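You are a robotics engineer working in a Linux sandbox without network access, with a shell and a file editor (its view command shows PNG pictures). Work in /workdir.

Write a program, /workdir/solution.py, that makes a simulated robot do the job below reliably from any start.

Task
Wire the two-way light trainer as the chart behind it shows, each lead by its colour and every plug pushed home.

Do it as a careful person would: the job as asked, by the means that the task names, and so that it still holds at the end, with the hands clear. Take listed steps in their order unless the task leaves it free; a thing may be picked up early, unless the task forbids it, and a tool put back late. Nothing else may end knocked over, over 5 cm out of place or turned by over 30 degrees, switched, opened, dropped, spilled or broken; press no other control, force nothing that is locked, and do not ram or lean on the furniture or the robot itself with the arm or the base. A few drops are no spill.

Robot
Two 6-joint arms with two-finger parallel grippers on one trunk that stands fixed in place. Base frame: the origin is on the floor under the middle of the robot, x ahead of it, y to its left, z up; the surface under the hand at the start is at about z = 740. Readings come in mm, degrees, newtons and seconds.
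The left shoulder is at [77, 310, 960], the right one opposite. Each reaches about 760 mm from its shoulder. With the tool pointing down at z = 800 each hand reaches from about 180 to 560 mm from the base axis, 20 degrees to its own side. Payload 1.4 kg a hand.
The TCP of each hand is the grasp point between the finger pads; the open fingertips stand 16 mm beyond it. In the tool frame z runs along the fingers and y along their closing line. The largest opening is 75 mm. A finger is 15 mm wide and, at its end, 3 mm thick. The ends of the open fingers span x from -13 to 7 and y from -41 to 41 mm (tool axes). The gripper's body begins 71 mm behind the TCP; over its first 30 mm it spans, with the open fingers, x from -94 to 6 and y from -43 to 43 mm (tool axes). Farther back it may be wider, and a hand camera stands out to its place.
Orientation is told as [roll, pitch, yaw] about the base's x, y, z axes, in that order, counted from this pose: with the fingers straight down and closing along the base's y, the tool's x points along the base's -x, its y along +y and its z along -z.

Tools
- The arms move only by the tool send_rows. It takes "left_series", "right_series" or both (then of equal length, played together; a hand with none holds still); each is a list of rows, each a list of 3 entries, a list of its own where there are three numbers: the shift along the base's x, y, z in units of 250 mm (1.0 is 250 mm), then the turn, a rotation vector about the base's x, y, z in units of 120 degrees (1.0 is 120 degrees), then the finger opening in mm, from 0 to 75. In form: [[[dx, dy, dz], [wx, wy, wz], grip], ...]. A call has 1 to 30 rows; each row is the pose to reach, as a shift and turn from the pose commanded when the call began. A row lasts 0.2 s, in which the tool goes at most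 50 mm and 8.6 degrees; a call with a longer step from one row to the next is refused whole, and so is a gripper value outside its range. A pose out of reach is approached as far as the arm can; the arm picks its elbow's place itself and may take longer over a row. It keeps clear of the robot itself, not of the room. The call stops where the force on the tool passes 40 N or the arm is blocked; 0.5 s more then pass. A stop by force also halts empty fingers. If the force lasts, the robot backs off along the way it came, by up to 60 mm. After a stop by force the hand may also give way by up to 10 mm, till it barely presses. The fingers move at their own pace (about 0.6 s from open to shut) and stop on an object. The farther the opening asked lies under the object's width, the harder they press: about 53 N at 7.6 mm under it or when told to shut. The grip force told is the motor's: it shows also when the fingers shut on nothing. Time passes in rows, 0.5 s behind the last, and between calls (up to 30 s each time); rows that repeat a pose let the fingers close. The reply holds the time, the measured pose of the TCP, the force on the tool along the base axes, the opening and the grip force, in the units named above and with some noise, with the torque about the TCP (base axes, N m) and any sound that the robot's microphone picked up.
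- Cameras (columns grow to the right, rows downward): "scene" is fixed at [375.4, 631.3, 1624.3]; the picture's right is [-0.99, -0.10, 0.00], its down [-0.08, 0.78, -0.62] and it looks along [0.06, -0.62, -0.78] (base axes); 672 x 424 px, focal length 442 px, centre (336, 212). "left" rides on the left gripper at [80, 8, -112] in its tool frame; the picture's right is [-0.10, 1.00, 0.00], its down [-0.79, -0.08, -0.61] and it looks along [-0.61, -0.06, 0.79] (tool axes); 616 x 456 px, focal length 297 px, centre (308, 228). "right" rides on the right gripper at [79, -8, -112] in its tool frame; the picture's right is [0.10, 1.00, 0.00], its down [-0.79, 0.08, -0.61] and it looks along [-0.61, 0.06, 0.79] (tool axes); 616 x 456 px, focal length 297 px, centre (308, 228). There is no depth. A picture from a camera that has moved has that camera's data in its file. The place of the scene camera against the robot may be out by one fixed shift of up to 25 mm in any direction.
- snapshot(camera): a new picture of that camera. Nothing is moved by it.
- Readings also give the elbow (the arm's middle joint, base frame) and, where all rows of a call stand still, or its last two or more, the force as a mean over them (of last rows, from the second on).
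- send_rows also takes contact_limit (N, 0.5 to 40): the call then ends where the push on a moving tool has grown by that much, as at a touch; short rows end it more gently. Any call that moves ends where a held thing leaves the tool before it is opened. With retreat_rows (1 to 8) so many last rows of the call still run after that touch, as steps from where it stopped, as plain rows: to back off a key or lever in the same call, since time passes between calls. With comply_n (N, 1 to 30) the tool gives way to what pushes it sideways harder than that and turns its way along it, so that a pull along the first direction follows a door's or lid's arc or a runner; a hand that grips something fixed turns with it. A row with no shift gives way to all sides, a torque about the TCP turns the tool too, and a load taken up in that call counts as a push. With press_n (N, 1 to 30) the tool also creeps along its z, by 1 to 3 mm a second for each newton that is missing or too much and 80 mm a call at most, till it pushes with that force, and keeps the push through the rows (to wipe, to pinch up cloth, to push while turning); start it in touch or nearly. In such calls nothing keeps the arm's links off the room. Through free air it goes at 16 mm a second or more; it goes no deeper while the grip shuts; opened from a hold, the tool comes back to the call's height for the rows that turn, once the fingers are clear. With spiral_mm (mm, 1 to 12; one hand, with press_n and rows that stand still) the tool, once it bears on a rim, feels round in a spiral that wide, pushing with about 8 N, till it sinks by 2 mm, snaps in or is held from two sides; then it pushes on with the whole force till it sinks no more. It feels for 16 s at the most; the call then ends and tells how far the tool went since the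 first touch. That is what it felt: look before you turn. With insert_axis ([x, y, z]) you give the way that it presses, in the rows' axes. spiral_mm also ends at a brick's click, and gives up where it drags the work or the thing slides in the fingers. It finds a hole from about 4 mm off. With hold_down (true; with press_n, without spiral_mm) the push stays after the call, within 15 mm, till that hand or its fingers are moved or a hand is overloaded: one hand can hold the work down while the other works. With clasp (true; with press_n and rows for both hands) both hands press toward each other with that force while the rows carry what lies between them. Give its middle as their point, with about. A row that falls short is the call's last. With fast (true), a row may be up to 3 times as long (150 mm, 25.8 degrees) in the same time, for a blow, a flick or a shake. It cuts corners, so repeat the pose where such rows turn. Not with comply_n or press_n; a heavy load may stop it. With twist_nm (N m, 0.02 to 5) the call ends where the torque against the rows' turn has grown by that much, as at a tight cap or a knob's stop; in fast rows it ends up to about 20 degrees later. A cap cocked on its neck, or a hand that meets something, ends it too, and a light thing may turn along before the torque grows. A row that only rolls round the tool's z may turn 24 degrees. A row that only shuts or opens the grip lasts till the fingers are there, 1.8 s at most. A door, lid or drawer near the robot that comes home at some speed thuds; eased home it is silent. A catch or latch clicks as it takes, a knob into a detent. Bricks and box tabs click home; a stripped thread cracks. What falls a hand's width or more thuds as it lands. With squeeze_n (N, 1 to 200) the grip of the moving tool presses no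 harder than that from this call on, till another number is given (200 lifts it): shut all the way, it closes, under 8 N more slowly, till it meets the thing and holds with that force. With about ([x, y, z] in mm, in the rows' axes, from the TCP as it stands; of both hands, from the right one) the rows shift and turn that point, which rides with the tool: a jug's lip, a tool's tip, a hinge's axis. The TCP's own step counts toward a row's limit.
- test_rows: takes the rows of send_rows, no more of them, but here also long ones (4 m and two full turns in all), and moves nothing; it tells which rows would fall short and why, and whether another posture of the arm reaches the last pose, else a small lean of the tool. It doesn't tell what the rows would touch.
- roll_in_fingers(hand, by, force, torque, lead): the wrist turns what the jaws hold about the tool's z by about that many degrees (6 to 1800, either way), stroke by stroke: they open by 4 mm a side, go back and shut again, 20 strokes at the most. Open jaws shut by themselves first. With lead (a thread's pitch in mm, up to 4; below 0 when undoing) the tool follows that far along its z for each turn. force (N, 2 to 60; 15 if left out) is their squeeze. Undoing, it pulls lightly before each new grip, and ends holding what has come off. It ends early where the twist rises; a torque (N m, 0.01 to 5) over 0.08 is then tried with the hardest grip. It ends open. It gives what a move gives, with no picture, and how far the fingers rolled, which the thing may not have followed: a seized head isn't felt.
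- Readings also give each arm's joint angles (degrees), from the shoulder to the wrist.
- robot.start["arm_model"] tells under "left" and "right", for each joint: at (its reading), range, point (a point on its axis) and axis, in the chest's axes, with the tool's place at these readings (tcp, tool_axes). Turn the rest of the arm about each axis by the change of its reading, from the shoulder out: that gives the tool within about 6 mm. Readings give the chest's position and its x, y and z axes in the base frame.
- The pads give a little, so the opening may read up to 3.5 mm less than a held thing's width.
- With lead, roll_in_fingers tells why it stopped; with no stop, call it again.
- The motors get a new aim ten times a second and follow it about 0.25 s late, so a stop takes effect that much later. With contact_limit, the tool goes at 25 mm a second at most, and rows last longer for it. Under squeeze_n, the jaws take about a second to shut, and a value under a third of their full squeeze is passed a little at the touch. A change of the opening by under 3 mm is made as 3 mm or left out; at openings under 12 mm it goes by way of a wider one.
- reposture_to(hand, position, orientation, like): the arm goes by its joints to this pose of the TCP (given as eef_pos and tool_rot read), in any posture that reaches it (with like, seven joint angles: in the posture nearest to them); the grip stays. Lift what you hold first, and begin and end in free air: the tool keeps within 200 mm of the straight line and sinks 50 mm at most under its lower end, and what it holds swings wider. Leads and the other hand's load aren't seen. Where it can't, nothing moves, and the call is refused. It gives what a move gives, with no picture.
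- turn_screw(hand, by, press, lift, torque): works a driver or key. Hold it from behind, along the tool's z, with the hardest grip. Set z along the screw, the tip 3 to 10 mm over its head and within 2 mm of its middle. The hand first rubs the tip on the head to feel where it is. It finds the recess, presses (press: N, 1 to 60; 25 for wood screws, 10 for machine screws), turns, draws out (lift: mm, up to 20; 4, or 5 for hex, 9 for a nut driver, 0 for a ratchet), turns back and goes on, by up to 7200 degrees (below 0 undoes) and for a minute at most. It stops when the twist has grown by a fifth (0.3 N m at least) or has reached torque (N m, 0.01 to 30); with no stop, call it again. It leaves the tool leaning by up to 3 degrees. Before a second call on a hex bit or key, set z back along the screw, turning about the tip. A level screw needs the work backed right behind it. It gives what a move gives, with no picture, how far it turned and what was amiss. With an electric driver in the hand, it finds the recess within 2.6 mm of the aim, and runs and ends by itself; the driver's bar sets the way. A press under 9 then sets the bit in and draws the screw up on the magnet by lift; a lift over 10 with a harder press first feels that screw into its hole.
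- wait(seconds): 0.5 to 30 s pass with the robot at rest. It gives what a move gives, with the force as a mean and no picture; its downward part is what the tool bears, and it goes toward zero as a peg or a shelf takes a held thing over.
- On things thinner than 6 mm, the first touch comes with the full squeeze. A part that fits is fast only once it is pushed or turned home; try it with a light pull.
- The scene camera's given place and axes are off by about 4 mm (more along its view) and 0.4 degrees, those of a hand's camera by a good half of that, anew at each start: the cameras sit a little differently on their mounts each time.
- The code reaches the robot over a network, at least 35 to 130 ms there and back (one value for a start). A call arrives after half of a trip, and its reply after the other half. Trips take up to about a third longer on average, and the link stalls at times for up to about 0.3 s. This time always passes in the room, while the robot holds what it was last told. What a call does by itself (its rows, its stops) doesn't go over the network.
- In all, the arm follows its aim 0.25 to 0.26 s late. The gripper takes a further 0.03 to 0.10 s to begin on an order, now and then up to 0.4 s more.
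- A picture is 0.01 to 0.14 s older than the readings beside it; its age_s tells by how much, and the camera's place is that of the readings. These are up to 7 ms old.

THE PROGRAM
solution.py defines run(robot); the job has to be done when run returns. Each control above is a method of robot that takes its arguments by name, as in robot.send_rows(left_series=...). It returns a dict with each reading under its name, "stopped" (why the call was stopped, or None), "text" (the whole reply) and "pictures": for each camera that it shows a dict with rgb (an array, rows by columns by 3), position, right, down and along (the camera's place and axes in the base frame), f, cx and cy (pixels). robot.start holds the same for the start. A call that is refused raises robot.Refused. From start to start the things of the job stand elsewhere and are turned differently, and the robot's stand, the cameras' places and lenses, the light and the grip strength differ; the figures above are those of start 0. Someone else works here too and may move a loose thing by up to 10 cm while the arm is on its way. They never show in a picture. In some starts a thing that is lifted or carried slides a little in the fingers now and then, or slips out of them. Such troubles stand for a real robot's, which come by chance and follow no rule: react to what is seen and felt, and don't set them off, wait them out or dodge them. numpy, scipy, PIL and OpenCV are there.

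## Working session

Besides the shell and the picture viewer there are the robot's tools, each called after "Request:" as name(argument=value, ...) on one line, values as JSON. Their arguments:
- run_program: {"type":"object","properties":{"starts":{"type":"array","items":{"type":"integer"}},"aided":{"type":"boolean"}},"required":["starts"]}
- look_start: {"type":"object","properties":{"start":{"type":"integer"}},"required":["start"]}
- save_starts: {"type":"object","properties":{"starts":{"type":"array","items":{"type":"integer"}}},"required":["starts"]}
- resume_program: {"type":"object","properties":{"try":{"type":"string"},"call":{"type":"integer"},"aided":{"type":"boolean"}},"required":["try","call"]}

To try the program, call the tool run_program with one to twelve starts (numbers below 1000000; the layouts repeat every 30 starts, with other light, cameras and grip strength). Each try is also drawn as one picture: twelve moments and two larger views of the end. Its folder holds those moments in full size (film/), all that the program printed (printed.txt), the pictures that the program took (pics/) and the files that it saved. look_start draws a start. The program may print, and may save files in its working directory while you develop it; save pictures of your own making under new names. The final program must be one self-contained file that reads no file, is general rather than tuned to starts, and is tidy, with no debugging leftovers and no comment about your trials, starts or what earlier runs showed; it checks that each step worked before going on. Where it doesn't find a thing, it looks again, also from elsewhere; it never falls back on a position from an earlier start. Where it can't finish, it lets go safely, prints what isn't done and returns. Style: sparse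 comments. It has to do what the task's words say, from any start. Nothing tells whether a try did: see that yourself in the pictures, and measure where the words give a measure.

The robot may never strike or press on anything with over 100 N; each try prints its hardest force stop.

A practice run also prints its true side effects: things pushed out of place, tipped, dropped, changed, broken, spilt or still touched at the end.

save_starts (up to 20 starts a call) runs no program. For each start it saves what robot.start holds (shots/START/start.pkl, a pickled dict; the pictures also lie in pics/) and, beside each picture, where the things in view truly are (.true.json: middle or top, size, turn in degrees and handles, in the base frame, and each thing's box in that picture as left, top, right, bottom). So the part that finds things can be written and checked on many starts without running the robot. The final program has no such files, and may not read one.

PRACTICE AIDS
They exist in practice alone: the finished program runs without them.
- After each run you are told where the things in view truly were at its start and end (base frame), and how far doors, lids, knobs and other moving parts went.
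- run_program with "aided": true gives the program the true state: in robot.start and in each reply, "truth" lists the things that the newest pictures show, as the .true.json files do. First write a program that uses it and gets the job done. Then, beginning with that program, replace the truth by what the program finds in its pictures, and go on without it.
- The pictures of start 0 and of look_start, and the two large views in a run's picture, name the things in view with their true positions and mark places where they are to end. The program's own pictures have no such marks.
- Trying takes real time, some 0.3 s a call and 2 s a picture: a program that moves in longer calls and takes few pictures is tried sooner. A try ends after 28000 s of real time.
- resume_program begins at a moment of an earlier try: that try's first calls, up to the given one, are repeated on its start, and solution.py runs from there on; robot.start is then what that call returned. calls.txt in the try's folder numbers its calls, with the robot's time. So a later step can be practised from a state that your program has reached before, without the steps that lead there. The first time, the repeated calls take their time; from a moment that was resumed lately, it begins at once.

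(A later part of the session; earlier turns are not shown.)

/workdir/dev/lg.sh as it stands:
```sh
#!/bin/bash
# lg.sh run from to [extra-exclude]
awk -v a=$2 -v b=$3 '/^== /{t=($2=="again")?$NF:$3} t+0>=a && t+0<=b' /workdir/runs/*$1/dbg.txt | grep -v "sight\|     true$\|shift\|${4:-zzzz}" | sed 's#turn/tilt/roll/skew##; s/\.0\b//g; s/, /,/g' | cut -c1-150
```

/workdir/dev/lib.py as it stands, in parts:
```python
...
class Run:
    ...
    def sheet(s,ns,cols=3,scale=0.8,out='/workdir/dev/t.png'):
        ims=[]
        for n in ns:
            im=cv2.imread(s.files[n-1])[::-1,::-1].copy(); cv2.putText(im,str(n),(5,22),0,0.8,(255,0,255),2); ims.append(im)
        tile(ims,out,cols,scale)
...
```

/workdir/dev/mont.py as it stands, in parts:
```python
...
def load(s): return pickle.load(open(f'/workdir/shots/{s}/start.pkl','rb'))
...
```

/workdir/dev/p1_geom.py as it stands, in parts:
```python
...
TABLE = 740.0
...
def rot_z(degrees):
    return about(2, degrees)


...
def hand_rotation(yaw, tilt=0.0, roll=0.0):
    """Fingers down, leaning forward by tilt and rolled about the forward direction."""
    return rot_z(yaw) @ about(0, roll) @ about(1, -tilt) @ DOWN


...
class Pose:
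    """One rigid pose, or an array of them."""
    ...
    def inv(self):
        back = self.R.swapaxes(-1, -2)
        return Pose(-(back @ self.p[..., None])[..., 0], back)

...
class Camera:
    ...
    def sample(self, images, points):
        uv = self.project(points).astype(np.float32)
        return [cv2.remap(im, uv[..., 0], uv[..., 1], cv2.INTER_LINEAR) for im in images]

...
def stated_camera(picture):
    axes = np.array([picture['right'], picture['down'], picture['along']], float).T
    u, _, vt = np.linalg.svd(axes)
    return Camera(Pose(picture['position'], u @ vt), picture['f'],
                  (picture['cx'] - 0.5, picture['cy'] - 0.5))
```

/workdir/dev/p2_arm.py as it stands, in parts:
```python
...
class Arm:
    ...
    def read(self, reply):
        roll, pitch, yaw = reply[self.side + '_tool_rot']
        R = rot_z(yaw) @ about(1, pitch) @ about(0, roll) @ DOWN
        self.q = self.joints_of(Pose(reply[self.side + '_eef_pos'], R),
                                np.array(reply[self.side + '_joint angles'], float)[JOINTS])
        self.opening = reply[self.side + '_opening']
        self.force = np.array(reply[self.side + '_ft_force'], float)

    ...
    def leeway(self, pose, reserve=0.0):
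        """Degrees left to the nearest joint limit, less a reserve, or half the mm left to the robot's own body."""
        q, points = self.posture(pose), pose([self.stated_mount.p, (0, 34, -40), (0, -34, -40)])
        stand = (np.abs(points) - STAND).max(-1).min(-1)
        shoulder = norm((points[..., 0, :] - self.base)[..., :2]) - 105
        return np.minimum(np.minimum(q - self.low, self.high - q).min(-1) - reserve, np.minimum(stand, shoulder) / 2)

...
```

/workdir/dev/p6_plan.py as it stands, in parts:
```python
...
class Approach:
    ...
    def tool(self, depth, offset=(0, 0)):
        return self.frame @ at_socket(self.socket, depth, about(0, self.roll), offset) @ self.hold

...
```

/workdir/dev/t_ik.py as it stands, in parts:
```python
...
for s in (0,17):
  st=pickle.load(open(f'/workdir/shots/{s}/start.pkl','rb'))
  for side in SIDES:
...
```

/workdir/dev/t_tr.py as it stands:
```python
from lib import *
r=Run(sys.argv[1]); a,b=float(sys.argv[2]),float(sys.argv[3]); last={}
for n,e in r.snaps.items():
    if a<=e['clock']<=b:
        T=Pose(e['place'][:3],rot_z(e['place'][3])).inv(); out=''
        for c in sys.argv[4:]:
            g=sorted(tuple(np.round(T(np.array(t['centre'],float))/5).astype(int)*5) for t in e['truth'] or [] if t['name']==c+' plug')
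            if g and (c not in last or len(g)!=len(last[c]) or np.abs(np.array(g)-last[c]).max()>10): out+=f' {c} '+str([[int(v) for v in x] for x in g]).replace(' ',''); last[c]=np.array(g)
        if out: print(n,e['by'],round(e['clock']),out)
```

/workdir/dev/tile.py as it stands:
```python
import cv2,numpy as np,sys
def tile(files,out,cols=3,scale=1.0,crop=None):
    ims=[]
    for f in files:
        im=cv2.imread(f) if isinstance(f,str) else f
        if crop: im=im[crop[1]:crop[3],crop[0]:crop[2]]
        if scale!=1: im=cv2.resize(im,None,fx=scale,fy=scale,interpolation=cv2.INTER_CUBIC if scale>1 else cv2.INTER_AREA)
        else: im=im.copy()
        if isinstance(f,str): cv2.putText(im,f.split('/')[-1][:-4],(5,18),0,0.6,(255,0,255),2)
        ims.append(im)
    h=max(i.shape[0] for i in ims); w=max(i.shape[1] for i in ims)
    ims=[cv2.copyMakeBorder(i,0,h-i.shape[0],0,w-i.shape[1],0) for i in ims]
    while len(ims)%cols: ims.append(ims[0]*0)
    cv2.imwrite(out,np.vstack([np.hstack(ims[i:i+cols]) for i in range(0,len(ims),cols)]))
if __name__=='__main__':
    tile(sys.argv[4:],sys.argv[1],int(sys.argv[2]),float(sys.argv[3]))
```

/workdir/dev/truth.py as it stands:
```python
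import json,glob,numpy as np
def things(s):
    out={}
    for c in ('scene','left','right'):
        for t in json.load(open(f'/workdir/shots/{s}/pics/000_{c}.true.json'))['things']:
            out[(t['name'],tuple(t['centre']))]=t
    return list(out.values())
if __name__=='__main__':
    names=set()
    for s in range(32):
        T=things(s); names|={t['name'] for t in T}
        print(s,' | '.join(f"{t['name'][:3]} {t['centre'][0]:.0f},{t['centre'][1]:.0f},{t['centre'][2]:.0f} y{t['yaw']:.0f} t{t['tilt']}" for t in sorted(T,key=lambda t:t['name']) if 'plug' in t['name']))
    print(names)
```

```bash
cd /workdir/dev && python3 -c "
from lib import *
r=Run('024_start3'); r.sheet([27,32,39,42,47,54,58,60,70],3,0.8)"
```

```text
(no output)
```

View /workdir/dev/t.png

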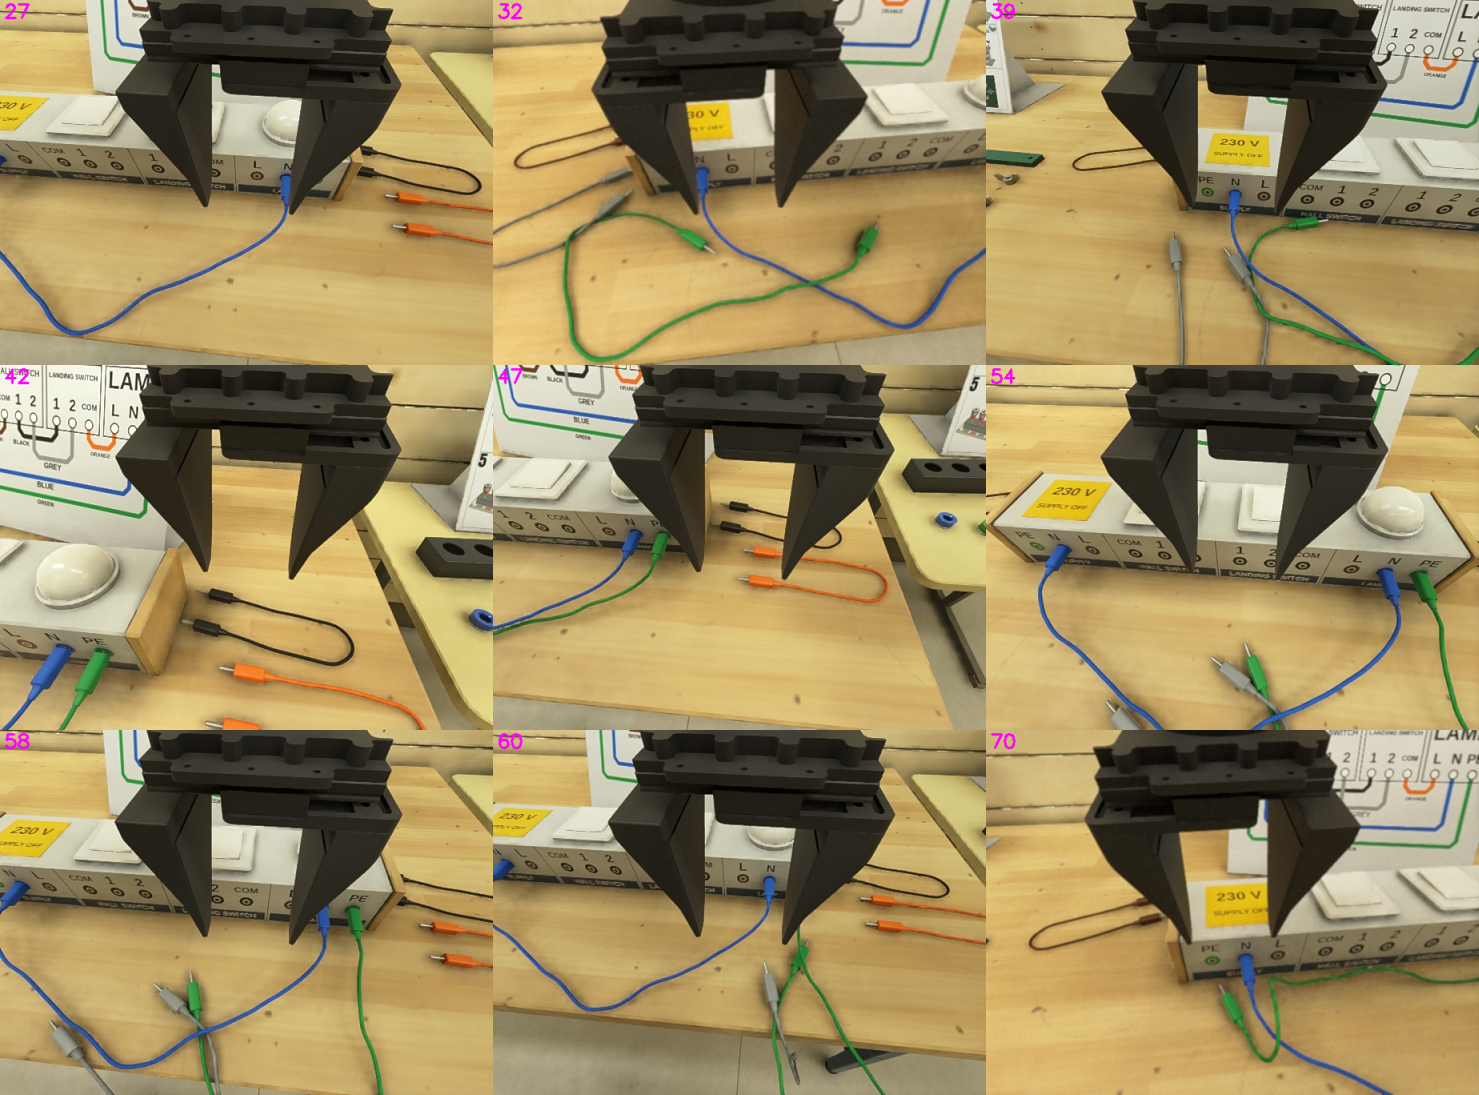

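```bash
cd /workdir/dev && ls ../shots | tr '\n' ' '; python3 - <<'EOF'
from lib import *
import pickle
print(open('t_map.py').read()[:600])
tr=pickle.load(open('trainers2.pkl','rb')); print(type(tr), list(tr.items())[:2] if isinstance(tr,dict) else tr[:2])
EOF
```

```text
0 1 10 11 12 13 14 15 16 17 18 19 2 20 21 22 23 24 25 26 27 28 29 3 30 31 32 33 34 35 36 37 38 39 4 5 6 7 8 9 exec(open('lib.py').read())
from truth import things
TR=pickle.load(open('trainers2.pkl','rb'))
COL=dict(green=(0,170,0),blue=(255,60,0),brown=(20,60,120),black=(0,0,0),grey=(150,150,150),orange=(0,130,255))
ims=[]
for s in range(30):
    T=Pose(TR[s][0],rot_z(TR[s][1])).inv(); k=0.3
    im=np.full((190,360,3),255,np.uint8)
    P=lambda p:(int(180-p[1]*k),int(110-p[0]*k))
    cv2.rectangle(im,P((0,271)),P((102,-271)),(200,200,200),-1); cv2.line(im,P((-188,600)),P((-188,-600)),(0,0,200),1)
    for y in (310,-310): cv2.circle(im,P(T(np.array([77,y,0.]))),4,(255,0,255),-1)
    for t in things(s):
<class 'dict'> [(0, (array([468.5, -72.7, 780. ]), np.float64(0.5797490477561951))), (1, (array([ 514.3, -164. ,  780. ]), np.float64(-0.41159057617187494)))]
```

```bash
cd /workdir/dev && python3 - <<'EOF'
from lib import *
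TR=pickle.load(open('trainers2.pkl','rb'))
ims=[]
for s in range(30):
    st=pickle.load(open(f'/workdir/shots/{s}/start.pkl','rb')); p=st['pictures']['scene']; cam=stated_camera(p)
    T=Pose(TR[s][0],rot_z(TR[s][1]))
    k=2.3
    y,x=np.meshgrid(np.arange(560,-560,-k),np.arange(230,-260,-k))
    im=cam.sample([np.asarray(p['rgb'])],T(np.stack([x,y,0*x-38],-1)))[0][...,::-1].copy()
    cv2.putText(im,str(s),(5,20),0,0.7,(255,0,255),2); ims.append(im)
for j in (0,1):
    cv2.imwrite(['t.png','t2.png'][j],np.vstack([np.hstack(ims[i:i+3]) for i in range(15*j,15*j+15,3)]))
EOF
```

```text
(no output)
```

View /workdir/dev/t.png

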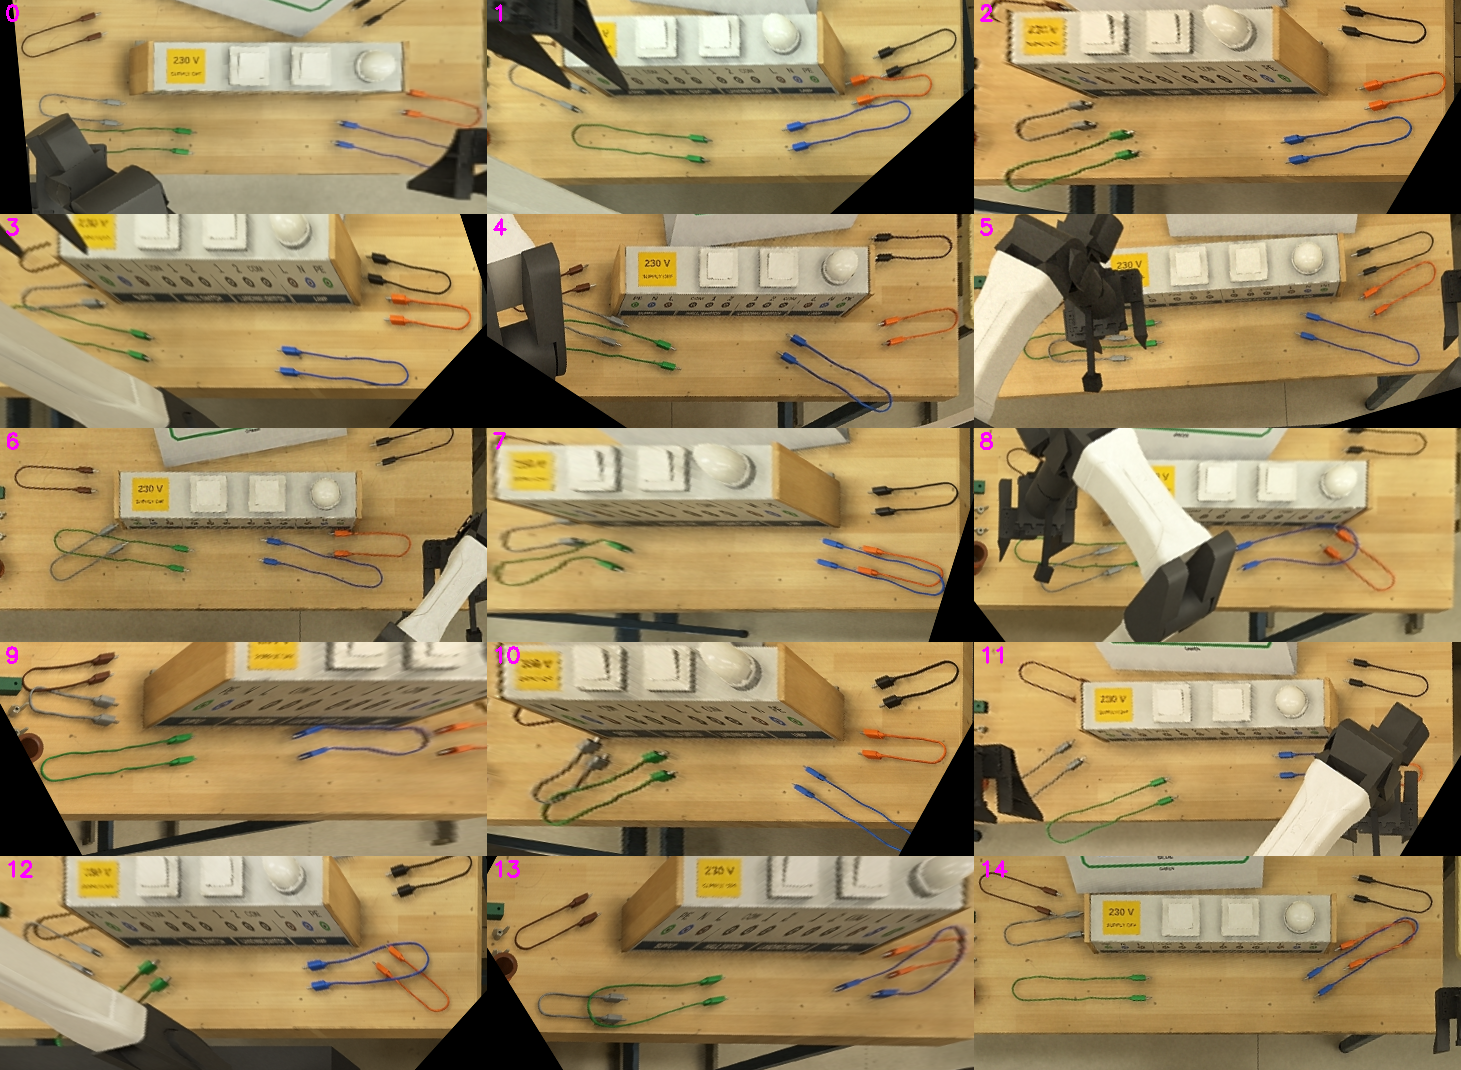

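View /workdir/dev/t2.png

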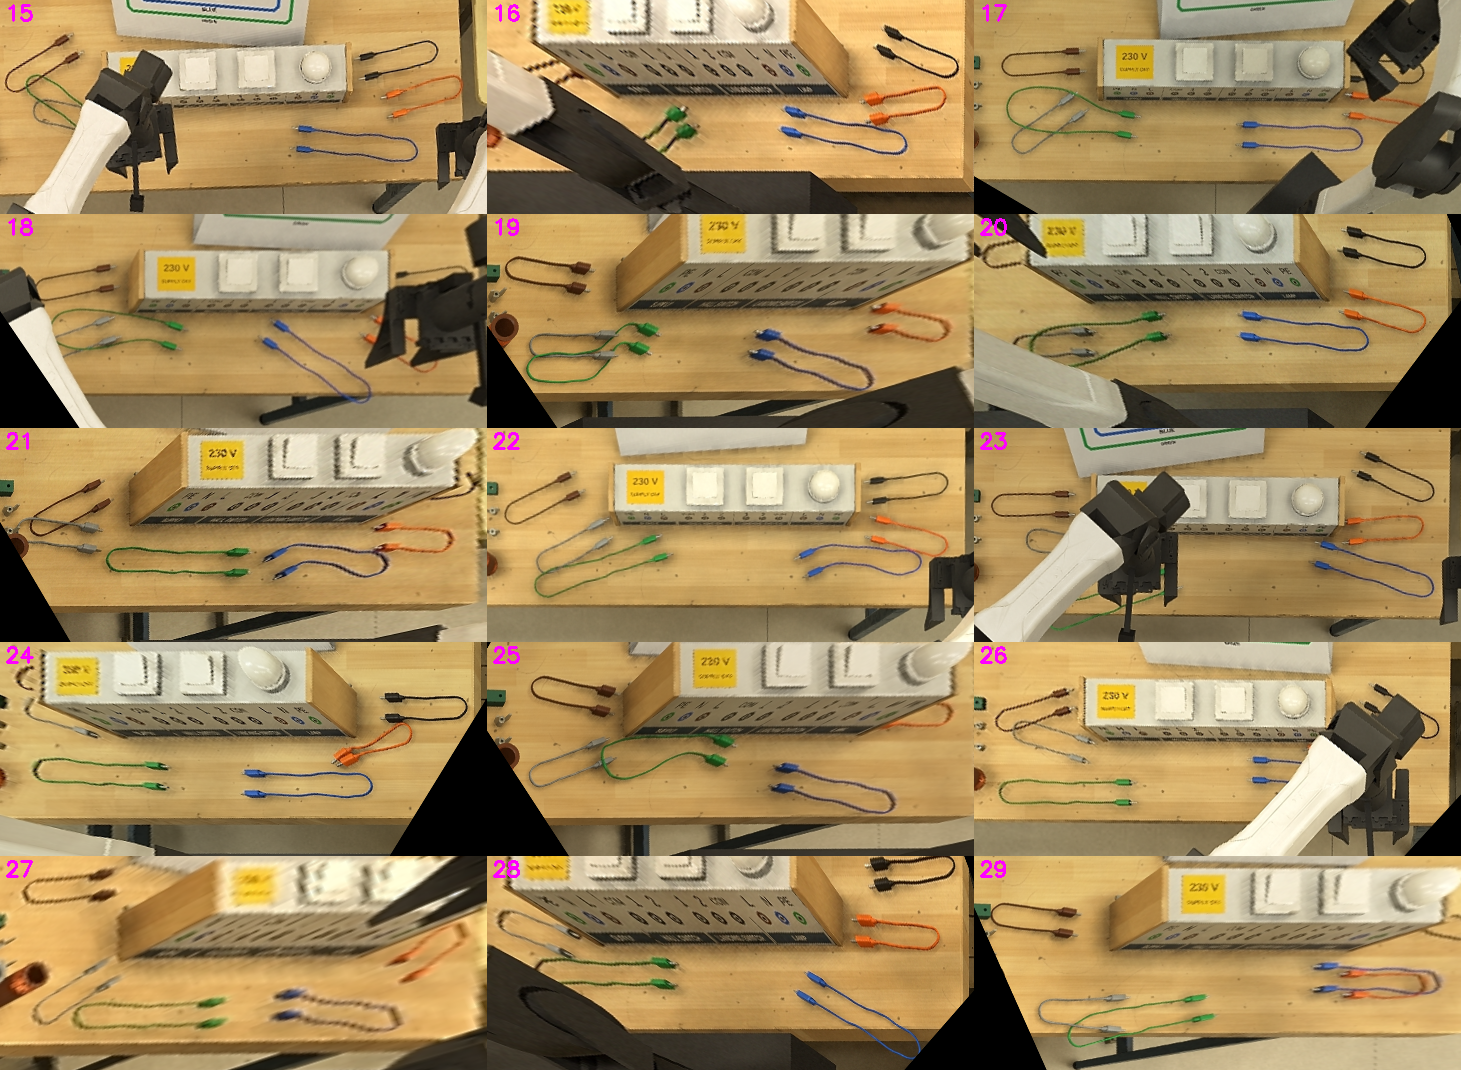

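```bash
cd /workdir/dev && X="crept\|hold\|scan\|push\|met\|tried\|eased\|seen\|snap\|regrip\|touch\|lag\|lifted\|again"; ./lg.sh 024_start13 215 300 "$X" | cut -c1-110; python3 t_tr.py 024_start13 0 330 grey blue | cut -c1-120| tail -7;  ./lg.sh 024_start11 690 960 "$X" | cut -c1-110; python3 t_tr.py 024_start11 690 960 grey | cut -c1-120;  ./lg.sh 024_start15 610 880 "$X" | cut -c1-110; python3 t_tr.py 024_start15 0 900 grey | cut -c1-120 | tail -12
```

```text
== blue 219.5 [0,11]
 plan blue 1 left 40.1 15.1 2.9000000953674316 [-75.8,-219.7] 109.7  180 42 0 10 False
  SETBACK the lead is not where it was
== blue 239.5 [0,11]
 plan blue 1 right 50.5 25.5 3.299999952316284 [-75.9,-220.1] 108.9  0 25 -16 -10 False
 tug 31.2 right [-58.1,-265.7] [-78,-76.5] [-77.2,-125.7] -89.2
  grip 1.9
  !! 291.3 None thud,thud,thud
== blue 291.3 [0,11]
 tug 500
  SETBACK no plug within reach was found
1 calibrate 2  grey [[-170,320,-35],[-125,315,-35]] blue [[-120,-255,-35],[-105,-175,-35]]
2 calibrate 5  grey [[-160,290,-35],[-115,285,-35]] blue [[-85,-285,-35],[-70,-205,-35]]
20 insert 92  grey [[-210,265,-50],[-160,85,-35]]
27 insert 181  grey [[-285,50,-775],[-155,-210,-775]]
39 inspect 294  blue [[-295,-45,-720],[-225,260,-775]]
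== grey 697.1 [0,1,4,6,10,11]
 plan grey 5 left 0 0 0 [-55.2,332.1] -55.4  0 25 0 0 True
  grip 11.2
  landing 16.1 [-94,-83] -69.6
== grey 818.5 [0,1,4,5,6,10,11]
 plan grey 7 right 7.4 7.4 36.70000076293945 [62.3,-536.9] 1.3  0 25 -8 0 True
 tug 22.6 right [-107.6,-22.1] [-116.7,6.2] [-76.4,-116.1] -71.7
  SETBACK the lead is not where it was
== grey 862 [0,1,4,5,6,10,11]
 plan grey 7 right 7.8 7.8 39.900001525878906 [67,-537.8] 1.1  0 25 -8 0 True
 tug 30.7 right [-78.8,-59.1] [-166.2,-43.9] [-75.4,-116.4] -39.7
  grip 2.2
  !! caught [2.4,1.3,1.4,3.2,-5.7,2.1] F [4.7,-5.7,0.3]
  SETBACK a lead is caught
== grey 916.9 [0,1,4,5,6,10,11]
 plan grey 7 right 8.2 8.2 35.900001525878906 [67.5,-538.5] 1.5  0 25 -8 0 True
  SETBACK the lead is not where it was
== grey 955 [0,1,4,5,6,10,11]
 plan grey 7 right 20.5 20.5 43.29999923706055 [65,-536.9] 1.3  0 25 0 -20 True
 tug 47 left [-51,-117.9] [-121.3,-82.8] [-66.6,-123.2] -35
  grip 2.5
81 inspect 700  grey [[-40,335,-35],[0,365,-35]]
85 lift 723  grey [[-45,335,0],[0,365,-35]]
86 insert 753  grey [[-45,-90,-35],[-25,35,5]]
87 take_seated 776  grey [[-45,-90,-35],[5,40,0]]
== grey 618 [0,1,4,6,10,11]
 plan grey 5 left 0 0 92.80000305175781 [-80.9,133.3] 34.3  0 25 0 0 True
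 tug 51.5 right [-168.5,79] [-134.3,-249.2] [-116.4,-135.6] 81.2
  grip 0
  SETBACK the fingers are empty
== grey 675.9 [0,1,4,6,10,11]
 plan grey 5 left 0 0 113.19999694824219 [-76.7,133.9] 37.2  0 25 0 0 True
 tug 57.5 right [-141.3,82.4] [-169.8,-186.2] [-138.9,-90.9] 72.2
  grip 2.1
== grey 740.4 [0,1,4,6,10,11]
 plan grey 5 right 2.9 2.9 0.10000000149011612 [-136.9,-80.4] 126.6  0 25 -8 0 True
  grip 11.2
  landing 9.4 [-78,-83] -62.6
== grey 868.2 [0,1,4,5,6,10,11]
 plan grey 7 right 30.5 5.5 41 [-74.3,-134.1] -145.1  180 25 0 0 False
 tug 59.4 left [-30.2,-116] [-112.8,-32.5] [-89.9,-81.3] -73.6
  SETBACK a pose is out of reach
== grey 877.2 [0,1,4,5,6,10,11]
 plan grey 7 left 7.9 4.9 2.700000047683716 [-84.9,-129.5] -117.4  0 25 8 10 True
  SETBACK the lead is not where it was
37 inspect 272  grey [[-55,50,-35],[-25,90,-35]]
49 lift 381  grey [[-50,35,-35],[-30,75,-35]]
50 insert 393  grey [[-65,45,-35],[-65,125,-35]]
51 take_seated 414  grey [[-65,130,-35],[-60,45,-35]]
77 grasp 661  grey [[-60,45,-35]]
78 inspect 683  grey [[-60,130,-35],[-55,55,-35]]
88 inspect 742  grey [[-140,-80,-35],[-105,-85,-35]]
92 lift 768  grey [[-145,-85,5],[-105,-80,-35]]
93 insert 791  grey [[-80,-140,-25],[-35,20,10]]
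94 take_seated 811  grey [[-85,-140,-25],[-5,20,0]]
95 press_again 836  grey [[-5,20,0]]
98 inspect 870  grey [[-85,-140,-25],[0,20,0]]
```

```bash
cd /workdir/dev && python3 - <<'EOF'
from lib import *
ims=[]
for name,ns in (('13',(29,30,33,37)),('11',(88,89,90,101)),('15',(70,88,98,100))):
    r=Run('024_start'+name)
    for n in ns:
        im=cv2.imread(r.files[n-1])[::-1,::-1].copy(); cv2.putText(im,f"{name}:{n} {r.snaps[n]['by']} {r.snaps[n]['clock']:.0f}",(5,22),0,0.8,(255,0,255),2); ims.append(im)
tile(ims,'t.png',4,0.64)
EOF
```

```text
(no output)
```

View /workdir/dev/t.png

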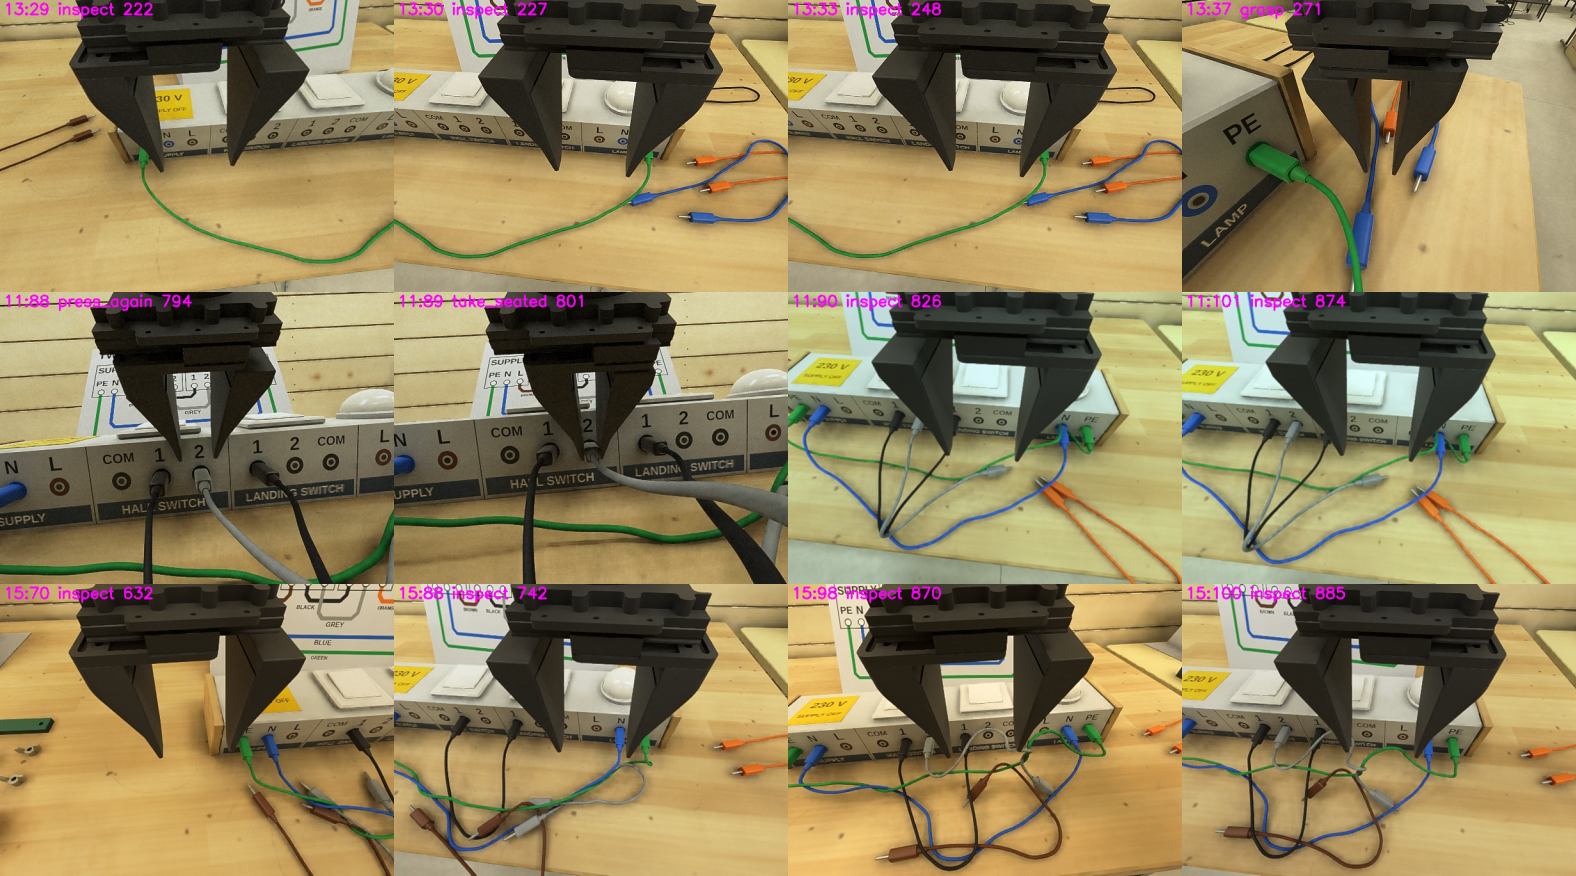

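```bash
cd /workdir/dev && python3 - <<'EOF'
from lib import *
r=Run('024_start13'); a=r.arms['right']; e=r.snaps[37]; T=Pose(e['place'][:3],rot_z(e['place'][3])).inv(); a.errors=e['errors']
for t,m in r.log:
    if t=='move' and 278<m['clock']<294: print(round(m['clock'],1),m['by'][-2:],T(a.tool(m['q']).p).round(),m['F'],m['opening'],'thud' in m['text'])
a=r.arms['left']; print(a.low,a.high)
for h in (300,438,580,650,720):
    out=[]
    for tilt in (47,60,75,90,105):
        d=np.arange(150,760,10.)
        P=Pose(a.base*[1,1,0]+np.outer(d,[1,0,0])+[0,0,TABLE+h],np.tile(hand_rotation(0,tilt),(len(d),1,1)))
        ok=d[a.leeway(P)>3]; out.append(f'{tilt}:{ok.min():.0f}-{ok.max():.0f}' if len(ok) else f'{tilt}:-')
    print(h,*out)
EOF
```

```text
279.3 ['go', 'drive'] [ -63. -267.   -4.] [ 0.3 -0.2  1.5] 18.1 False
281.3 ['go', 'drive'] [ -62. -267.   -2.] [-2.2  0.5 -0.3] 18.1 False
283.1 ['set_down', 'drive'] [ -61. -267.  -27.] [-2.4  0.3  5.5] 18.1 False
284.1 ['grasp', 'set_grip'] [ -65. -267.  -27.] [-0.5 -0.5  6. ] 1.9 False
285.4 ['tug', 'tow'] [ -71. -243.  -11.] [ 1.8 -0.7 -0.1] 1.9 False
286.4 ['tug', 'tow'] [ -74. -190.    0.] [-0.9 -1.2 -0.7] 1.9 False
287.4 ['tug', 'tow'] [ -74. -134.    8.] [-3.2 -2.5  0.3] 1.9 False
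288.7 ['tug', 'tow'] [-78. -77. -10.] [1.9 0.  0.8] 1.9 False
289.7 ['let_go', 'set_grip'] [-78. -77. -11.] [-1.3 -0.2  0.2] 24.8 False
291.3 ['go', 'drive'] [-83. -81.  46.] [ 0.  -0.1 -1.3] 24.8 True
[-110.  -25.   24.  -86.   30. -116.] [110. 110. 160.  86. 150. 116.]
300 47:320-590 60:360-660 75:390-710 90:390-750 105:420-750
438 47:260-460 60:330-550 75:390-630 90:420-700 105:420-730
580 47:- 60:- 75:270-450 90:360-570 105:400-640
650 47:- 60:- 75:- 90:270-450 105:360-570
720 47:- 60:- 75:- 90:- 105:260-440
```

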